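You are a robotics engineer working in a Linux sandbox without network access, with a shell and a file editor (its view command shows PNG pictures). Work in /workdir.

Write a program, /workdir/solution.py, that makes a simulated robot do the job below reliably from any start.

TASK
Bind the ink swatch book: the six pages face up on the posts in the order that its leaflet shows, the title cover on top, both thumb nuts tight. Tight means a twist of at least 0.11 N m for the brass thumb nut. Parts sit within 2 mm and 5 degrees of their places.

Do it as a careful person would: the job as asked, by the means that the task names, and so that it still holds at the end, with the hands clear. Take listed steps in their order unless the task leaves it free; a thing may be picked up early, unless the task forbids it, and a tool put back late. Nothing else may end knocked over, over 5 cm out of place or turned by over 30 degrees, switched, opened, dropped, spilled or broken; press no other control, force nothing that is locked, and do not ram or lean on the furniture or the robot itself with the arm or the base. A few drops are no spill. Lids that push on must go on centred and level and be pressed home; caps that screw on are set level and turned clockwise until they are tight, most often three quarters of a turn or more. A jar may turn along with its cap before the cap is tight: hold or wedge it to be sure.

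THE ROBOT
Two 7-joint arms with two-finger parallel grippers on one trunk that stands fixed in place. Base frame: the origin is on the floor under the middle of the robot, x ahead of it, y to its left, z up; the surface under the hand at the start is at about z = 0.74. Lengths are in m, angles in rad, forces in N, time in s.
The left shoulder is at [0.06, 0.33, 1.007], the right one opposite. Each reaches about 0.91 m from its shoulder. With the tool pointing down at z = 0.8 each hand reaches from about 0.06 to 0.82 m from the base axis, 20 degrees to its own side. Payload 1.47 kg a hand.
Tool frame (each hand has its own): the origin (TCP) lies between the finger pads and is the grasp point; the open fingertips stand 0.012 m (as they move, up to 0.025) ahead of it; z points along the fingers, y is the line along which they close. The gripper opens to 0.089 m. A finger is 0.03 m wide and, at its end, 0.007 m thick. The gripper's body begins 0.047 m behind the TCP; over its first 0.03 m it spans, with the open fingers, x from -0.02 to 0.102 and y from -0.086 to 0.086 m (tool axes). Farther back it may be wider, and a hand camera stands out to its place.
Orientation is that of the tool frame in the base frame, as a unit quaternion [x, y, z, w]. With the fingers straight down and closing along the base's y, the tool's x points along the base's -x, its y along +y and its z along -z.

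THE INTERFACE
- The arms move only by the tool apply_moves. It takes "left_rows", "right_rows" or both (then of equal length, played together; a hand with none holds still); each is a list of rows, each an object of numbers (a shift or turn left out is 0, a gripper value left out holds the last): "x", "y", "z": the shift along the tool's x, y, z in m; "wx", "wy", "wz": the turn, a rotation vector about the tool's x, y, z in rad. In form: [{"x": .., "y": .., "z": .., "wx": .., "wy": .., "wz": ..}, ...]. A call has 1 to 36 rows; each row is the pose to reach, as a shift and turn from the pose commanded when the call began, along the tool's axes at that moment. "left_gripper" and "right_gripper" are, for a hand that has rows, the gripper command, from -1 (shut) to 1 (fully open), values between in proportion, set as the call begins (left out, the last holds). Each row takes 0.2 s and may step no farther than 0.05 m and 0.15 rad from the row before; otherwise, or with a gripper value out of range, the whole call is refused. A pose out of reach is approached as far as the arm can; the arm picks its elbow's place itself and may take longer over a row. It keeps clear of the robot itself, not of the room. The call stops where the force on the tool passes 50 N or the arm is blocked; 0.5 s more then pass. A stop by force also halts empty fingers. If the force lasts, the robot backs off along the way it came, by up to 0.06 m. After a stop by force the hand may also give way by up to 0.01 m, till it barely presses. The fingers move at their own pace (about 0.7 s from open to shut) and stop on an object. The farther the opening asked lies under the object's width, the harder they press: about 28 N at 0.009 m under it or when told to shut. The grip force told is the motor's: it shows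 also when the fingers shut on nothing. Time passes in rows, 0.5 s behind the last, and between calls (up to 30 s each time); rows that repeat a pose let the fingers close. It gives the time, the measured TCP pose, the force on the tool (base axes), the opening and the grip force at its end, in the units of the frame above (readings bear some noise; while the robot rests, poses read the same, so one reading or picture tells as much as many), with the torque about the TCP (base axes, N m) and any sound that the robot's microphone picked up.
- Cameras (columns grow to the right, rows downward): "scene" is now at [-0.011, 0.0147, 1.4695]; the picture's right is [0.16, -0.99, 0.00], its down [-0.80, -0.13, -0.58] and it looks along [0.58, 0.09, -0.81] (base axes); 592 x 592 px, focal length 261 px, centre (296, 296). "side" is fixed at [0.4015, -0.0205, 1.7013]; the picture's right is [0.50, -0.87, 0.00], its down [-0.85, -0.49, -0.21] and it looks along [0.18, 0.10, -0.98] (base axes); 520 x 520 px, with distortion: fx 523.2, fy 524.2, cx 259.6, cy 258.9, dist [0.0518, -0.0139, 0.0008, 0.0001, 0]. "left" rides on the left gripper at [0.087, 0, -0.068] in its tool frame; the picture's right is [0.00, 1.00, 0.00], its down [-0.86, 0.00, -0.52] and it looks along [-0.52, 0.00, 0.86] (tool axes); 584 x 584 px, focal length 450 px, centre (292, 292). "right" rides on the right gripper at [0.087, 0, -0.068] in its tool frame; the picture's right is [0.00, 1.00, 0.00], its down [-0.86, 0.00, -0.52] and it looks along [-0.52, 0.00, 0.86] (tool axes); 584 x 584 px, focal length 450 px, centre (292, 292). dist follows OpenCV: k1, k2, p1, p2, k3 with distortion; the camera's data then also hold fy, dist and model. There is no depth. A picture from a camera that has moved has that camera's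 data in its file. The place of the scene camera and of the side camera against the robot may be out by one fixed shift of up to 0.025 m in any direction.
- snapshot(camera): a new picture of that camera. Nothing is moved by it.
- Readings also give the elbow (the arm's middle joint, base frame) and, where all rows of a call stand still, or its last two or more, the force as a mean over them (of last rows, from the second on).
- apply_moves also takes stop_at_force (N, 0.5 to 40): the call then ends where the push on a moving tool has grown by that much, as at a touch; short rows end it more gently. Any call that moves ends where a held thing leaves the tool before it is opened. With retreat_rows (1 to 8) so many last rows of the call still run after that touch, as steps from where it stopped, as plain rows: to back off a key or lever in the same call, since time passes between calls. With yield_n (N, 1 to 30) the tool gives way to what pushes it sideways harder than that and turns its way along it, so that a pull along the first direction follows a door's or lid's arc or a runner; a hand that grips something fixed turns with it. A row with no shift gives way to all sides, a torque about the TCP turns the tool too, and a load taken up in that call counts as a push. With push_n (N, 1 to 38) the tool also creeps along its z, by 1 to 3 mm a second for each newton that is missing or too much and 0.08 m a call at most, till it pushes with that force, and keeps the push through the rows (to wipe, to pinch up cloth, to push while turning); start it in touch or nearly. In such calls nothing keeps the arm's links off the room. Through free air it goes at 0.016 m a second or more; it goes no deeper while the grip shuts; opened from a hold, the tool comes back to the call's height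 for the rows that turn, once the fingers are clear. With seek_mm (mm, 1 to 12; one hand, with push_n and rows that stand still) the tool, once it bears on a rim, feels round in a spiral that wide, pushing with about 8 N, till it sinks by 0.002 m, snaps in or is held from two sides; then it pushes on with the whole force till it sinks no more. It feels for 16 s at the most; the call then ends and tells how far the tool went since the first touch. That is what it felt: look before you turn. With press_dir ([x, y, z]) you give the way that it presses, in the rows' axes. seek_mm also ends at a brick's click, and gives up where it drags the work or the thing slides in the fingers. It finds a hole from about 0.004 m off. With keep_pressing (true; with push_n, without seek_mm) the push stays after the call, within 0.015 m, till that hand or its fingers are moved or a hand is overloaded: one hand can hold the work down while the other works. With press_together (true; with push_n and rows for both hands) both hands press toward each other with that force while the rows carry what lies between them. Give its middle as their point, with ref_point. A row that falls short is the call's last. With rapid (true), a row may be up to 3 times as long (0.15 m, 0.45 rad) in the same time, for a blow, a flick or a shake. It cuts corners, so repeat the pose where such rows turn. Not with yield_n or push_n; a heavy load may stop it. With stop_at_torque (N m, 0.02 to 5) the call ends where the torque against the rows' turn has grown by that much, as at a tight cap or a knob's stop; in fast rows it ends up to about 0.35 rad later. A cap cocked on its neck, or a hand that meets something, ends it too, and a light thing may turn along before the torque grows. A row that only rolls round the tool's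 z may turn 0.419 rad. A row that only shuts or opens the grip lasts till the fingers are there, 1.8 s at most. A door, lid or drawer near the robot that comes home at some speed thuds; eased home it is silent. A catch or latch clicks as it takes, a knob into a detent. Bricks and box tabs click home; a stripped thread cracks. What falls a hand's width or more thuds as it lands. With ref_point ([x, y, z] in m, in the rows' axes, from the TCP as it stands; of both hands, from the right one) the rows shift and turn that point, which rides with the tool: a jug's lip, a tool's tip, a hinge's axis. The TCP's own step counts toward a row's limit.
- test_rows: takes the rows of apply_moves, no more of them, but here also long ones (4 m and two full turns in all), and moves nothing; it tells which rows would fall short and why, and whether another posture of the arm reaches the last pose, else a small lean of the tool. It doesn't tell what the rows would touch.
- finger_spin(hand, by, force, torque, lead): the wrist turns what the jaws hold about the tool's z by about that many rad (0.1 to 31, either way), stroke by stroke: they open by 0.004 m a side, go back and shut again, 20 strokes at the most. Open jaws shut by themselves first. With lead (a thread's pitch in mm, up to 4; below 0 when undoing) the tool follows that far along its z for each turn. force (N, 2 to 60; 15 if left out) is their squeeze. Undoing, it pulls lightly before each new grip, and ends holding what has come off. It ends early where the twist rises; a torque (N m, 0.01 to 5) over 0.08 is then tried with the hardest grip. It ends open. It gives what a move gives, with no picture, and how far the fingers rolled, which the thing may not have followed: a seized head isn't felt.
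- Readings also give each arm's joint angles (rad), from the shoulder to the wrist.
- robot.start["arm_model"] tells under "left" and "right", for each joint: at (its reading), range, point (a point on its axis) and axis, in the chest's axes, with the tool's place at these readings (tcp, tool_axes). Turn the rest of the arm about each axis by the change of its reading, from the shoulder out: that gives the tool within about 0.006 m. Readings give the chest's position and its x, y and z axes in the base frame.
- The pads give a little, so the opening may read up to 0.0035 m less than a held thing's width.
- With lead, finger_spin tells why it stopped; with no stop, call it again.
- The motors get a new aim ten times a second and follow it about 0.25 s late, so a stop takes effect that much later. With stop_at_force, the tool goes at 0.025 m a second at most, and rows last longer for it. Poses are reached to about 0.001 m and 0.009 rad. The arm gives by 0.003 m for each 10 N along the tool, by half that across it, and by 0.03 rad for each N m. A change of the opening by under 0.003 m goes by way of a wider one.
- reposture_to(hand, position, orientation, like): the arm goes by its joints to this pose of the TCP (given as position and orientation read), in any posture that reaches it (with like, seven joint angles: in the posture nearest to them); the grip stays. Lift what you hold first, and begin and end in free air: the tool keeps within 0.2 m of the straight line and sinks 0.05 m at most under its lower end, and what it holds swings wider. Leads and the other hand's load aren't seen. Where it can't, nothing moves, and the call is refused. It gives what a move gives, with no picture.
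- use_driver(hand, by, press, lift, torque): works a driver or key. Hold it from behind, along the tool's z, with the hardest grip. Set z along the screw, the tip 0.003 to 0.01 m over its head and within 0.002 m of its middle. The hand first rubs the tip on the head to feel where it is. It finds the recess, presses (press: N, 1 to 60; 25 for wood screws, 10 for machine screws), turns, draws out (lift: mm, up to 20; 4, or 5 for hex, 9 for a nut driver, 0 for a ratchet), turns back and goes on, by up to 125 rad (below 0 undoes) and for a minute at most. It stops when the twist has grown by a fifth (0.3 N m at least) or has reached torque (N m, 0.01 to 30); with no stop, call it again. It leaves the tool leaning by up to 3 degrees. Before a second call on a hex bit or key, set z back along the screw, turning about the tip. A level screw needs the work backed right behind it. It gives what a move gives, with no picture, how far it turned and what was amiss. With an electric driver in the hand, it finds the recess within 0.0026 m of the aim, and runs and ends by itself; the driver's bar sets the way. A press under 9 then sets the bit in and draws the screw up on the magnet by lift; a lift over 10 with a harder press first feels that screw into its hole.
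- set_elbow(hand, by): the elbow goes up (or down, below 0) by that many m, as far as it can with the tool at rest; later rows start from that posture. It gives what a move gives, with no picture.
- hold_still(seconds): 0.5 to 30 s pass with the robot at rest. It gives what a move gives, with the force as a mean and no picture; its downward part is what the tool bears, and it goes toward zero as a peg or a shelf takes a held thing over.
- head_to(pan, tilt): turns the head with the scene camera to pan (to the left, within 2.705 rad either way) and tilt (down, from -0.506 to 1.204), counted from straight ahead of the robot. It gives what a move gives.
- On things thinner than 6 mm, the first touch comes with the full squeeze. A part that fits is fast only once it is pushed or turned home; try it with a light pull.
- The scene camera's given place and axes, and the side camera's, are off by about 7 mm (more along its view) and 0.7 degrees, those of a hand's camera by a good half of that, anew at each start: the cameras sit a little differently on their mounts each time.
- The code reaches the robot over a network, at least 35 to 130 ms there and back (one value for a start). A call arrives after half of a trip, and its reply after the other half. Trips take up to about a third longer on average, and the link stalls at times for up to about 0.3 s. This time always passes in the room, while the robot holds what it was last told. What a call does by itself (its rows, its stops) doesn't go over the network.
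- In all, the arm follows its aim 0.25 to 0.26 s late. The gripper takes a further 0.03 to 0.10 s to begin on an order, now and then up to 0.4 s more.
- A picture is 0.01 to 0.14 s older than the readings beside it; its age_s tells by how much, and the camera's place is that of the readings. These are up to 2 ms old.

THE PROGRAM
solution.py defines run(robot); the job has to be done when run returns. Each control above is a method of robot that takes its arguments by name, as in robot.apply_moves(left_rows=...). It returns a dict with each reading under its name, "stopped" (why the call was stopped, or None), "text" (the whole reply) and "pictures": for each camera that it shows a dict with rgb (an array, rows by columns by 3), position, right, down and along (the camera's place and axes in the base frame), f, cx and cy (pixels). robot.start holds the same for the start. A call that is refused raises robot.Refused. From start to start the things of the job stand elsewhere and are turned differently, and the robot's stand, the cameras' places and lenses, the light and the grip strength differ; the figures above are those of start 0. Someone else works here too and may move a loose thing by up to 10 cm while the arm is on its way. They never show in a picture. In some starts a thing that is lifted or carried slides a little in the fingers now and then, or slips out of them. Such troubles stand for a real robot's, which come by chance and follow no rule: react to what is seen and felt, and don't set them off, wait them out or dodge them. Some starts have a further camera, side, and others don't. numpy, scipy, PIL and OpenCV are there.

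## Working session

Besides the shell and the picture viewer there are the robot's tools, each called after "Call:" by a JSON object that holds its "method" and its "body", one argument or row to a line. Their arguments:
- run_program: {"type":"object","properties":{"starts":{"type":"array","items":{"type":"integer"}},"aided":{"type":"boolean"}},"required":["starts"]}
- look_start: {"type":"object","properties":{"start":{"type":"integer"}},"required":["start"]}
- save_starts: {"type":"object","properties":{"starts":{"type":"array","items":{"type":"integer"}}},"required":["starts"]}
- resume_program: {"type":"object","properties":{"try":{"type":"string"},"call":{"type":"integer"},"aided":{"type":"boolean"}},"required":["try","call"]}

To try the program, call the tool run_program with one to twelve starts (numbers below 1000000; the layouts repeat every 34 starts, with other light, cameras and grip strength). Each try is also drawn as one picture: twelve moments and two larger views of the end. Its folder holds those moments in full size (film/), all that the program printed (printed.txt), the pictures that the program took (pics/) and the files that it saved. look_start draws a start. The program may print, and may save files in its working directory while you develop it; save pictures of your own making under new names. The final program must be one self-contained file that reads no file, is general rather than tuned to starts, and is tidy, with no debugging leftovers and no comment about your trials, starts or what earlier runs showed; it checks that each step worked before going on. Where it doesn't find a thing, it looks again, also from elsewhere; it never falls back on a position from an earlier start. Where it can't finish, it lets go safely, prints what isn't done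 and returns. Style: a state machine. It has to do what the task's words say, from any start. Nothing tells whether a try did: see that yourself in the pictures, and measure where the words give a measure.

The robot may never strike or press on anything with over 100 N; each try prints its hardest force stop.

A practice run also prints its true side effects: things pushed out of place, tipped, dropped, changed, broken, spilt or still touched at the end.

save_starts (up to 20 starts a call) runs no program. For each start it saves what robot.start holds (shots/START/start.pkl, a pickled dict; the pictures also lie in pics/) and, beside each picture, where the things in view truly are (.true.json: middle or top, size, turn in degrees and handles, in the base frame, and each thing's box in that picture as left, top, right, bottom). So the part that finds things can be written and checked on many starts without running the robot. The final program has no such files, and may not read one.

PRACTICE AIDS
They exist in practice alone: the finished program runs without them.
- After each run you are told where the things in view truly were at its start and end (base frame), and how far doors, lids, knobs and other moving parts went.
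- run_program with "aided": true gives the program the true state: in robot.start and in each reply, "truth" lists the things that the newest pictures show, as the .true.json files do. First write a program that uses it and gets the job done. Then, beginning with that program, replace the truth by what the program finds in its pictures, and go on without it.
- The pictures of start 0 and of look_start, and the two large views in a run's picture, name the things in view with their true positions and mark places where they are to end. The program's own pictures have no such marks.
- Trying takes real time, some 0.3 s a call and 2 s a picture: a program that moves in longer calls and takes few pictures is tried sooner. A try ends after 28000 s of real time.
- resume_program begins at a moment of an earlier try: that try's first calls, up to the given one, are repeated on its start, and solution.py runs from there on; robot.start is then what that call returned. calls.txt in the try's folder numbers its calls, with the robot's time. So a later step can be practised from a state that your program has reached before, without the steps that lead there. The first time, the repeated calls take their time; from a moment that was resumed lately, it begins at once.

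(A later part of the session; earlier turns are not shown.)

View /tmp/a.png

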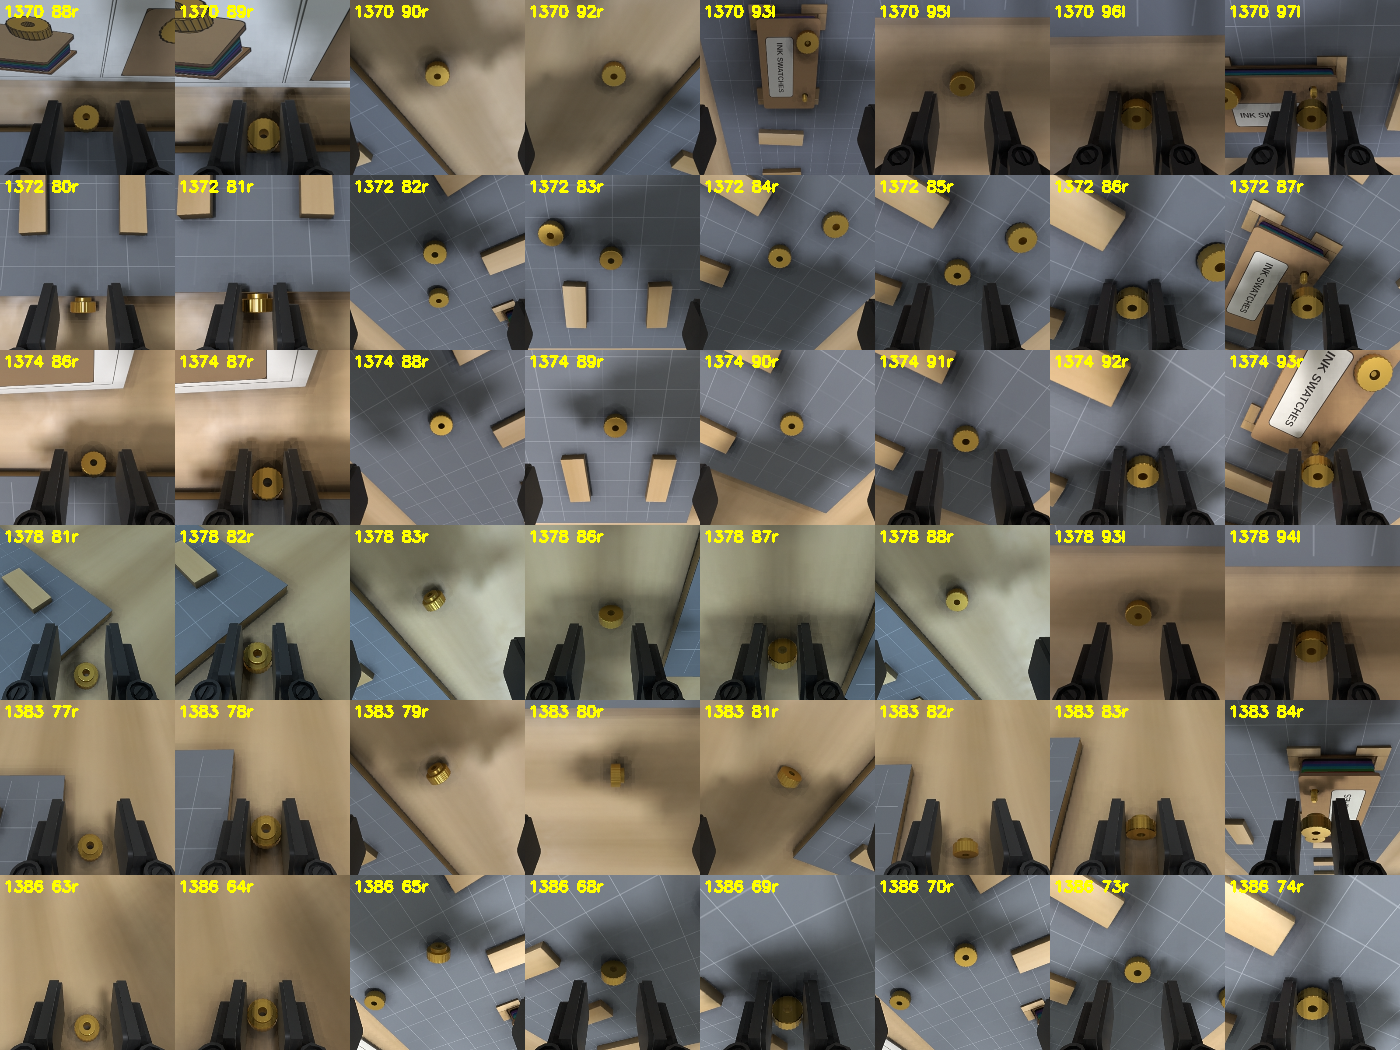

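View /tmp/b.png

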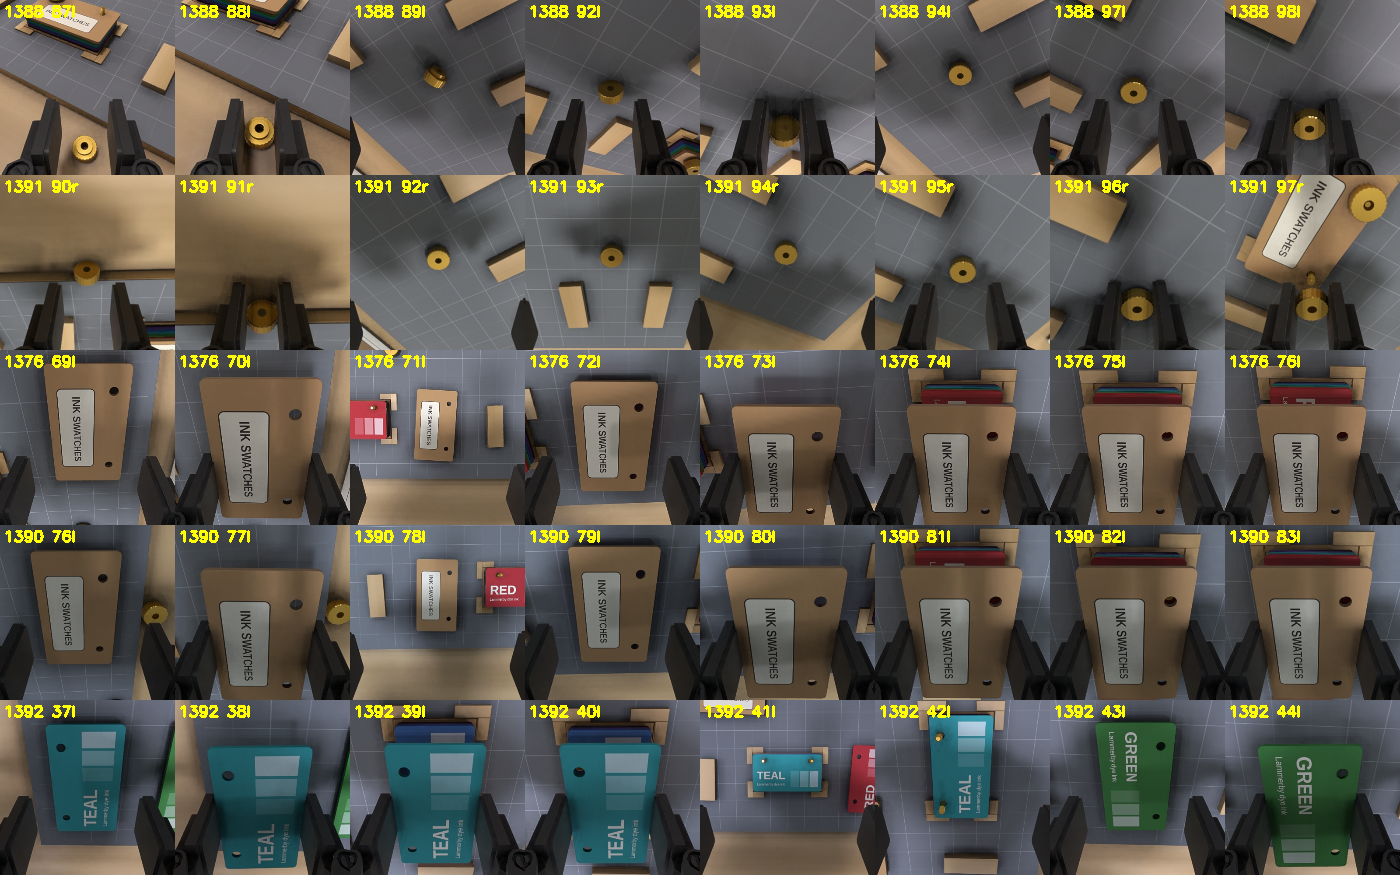

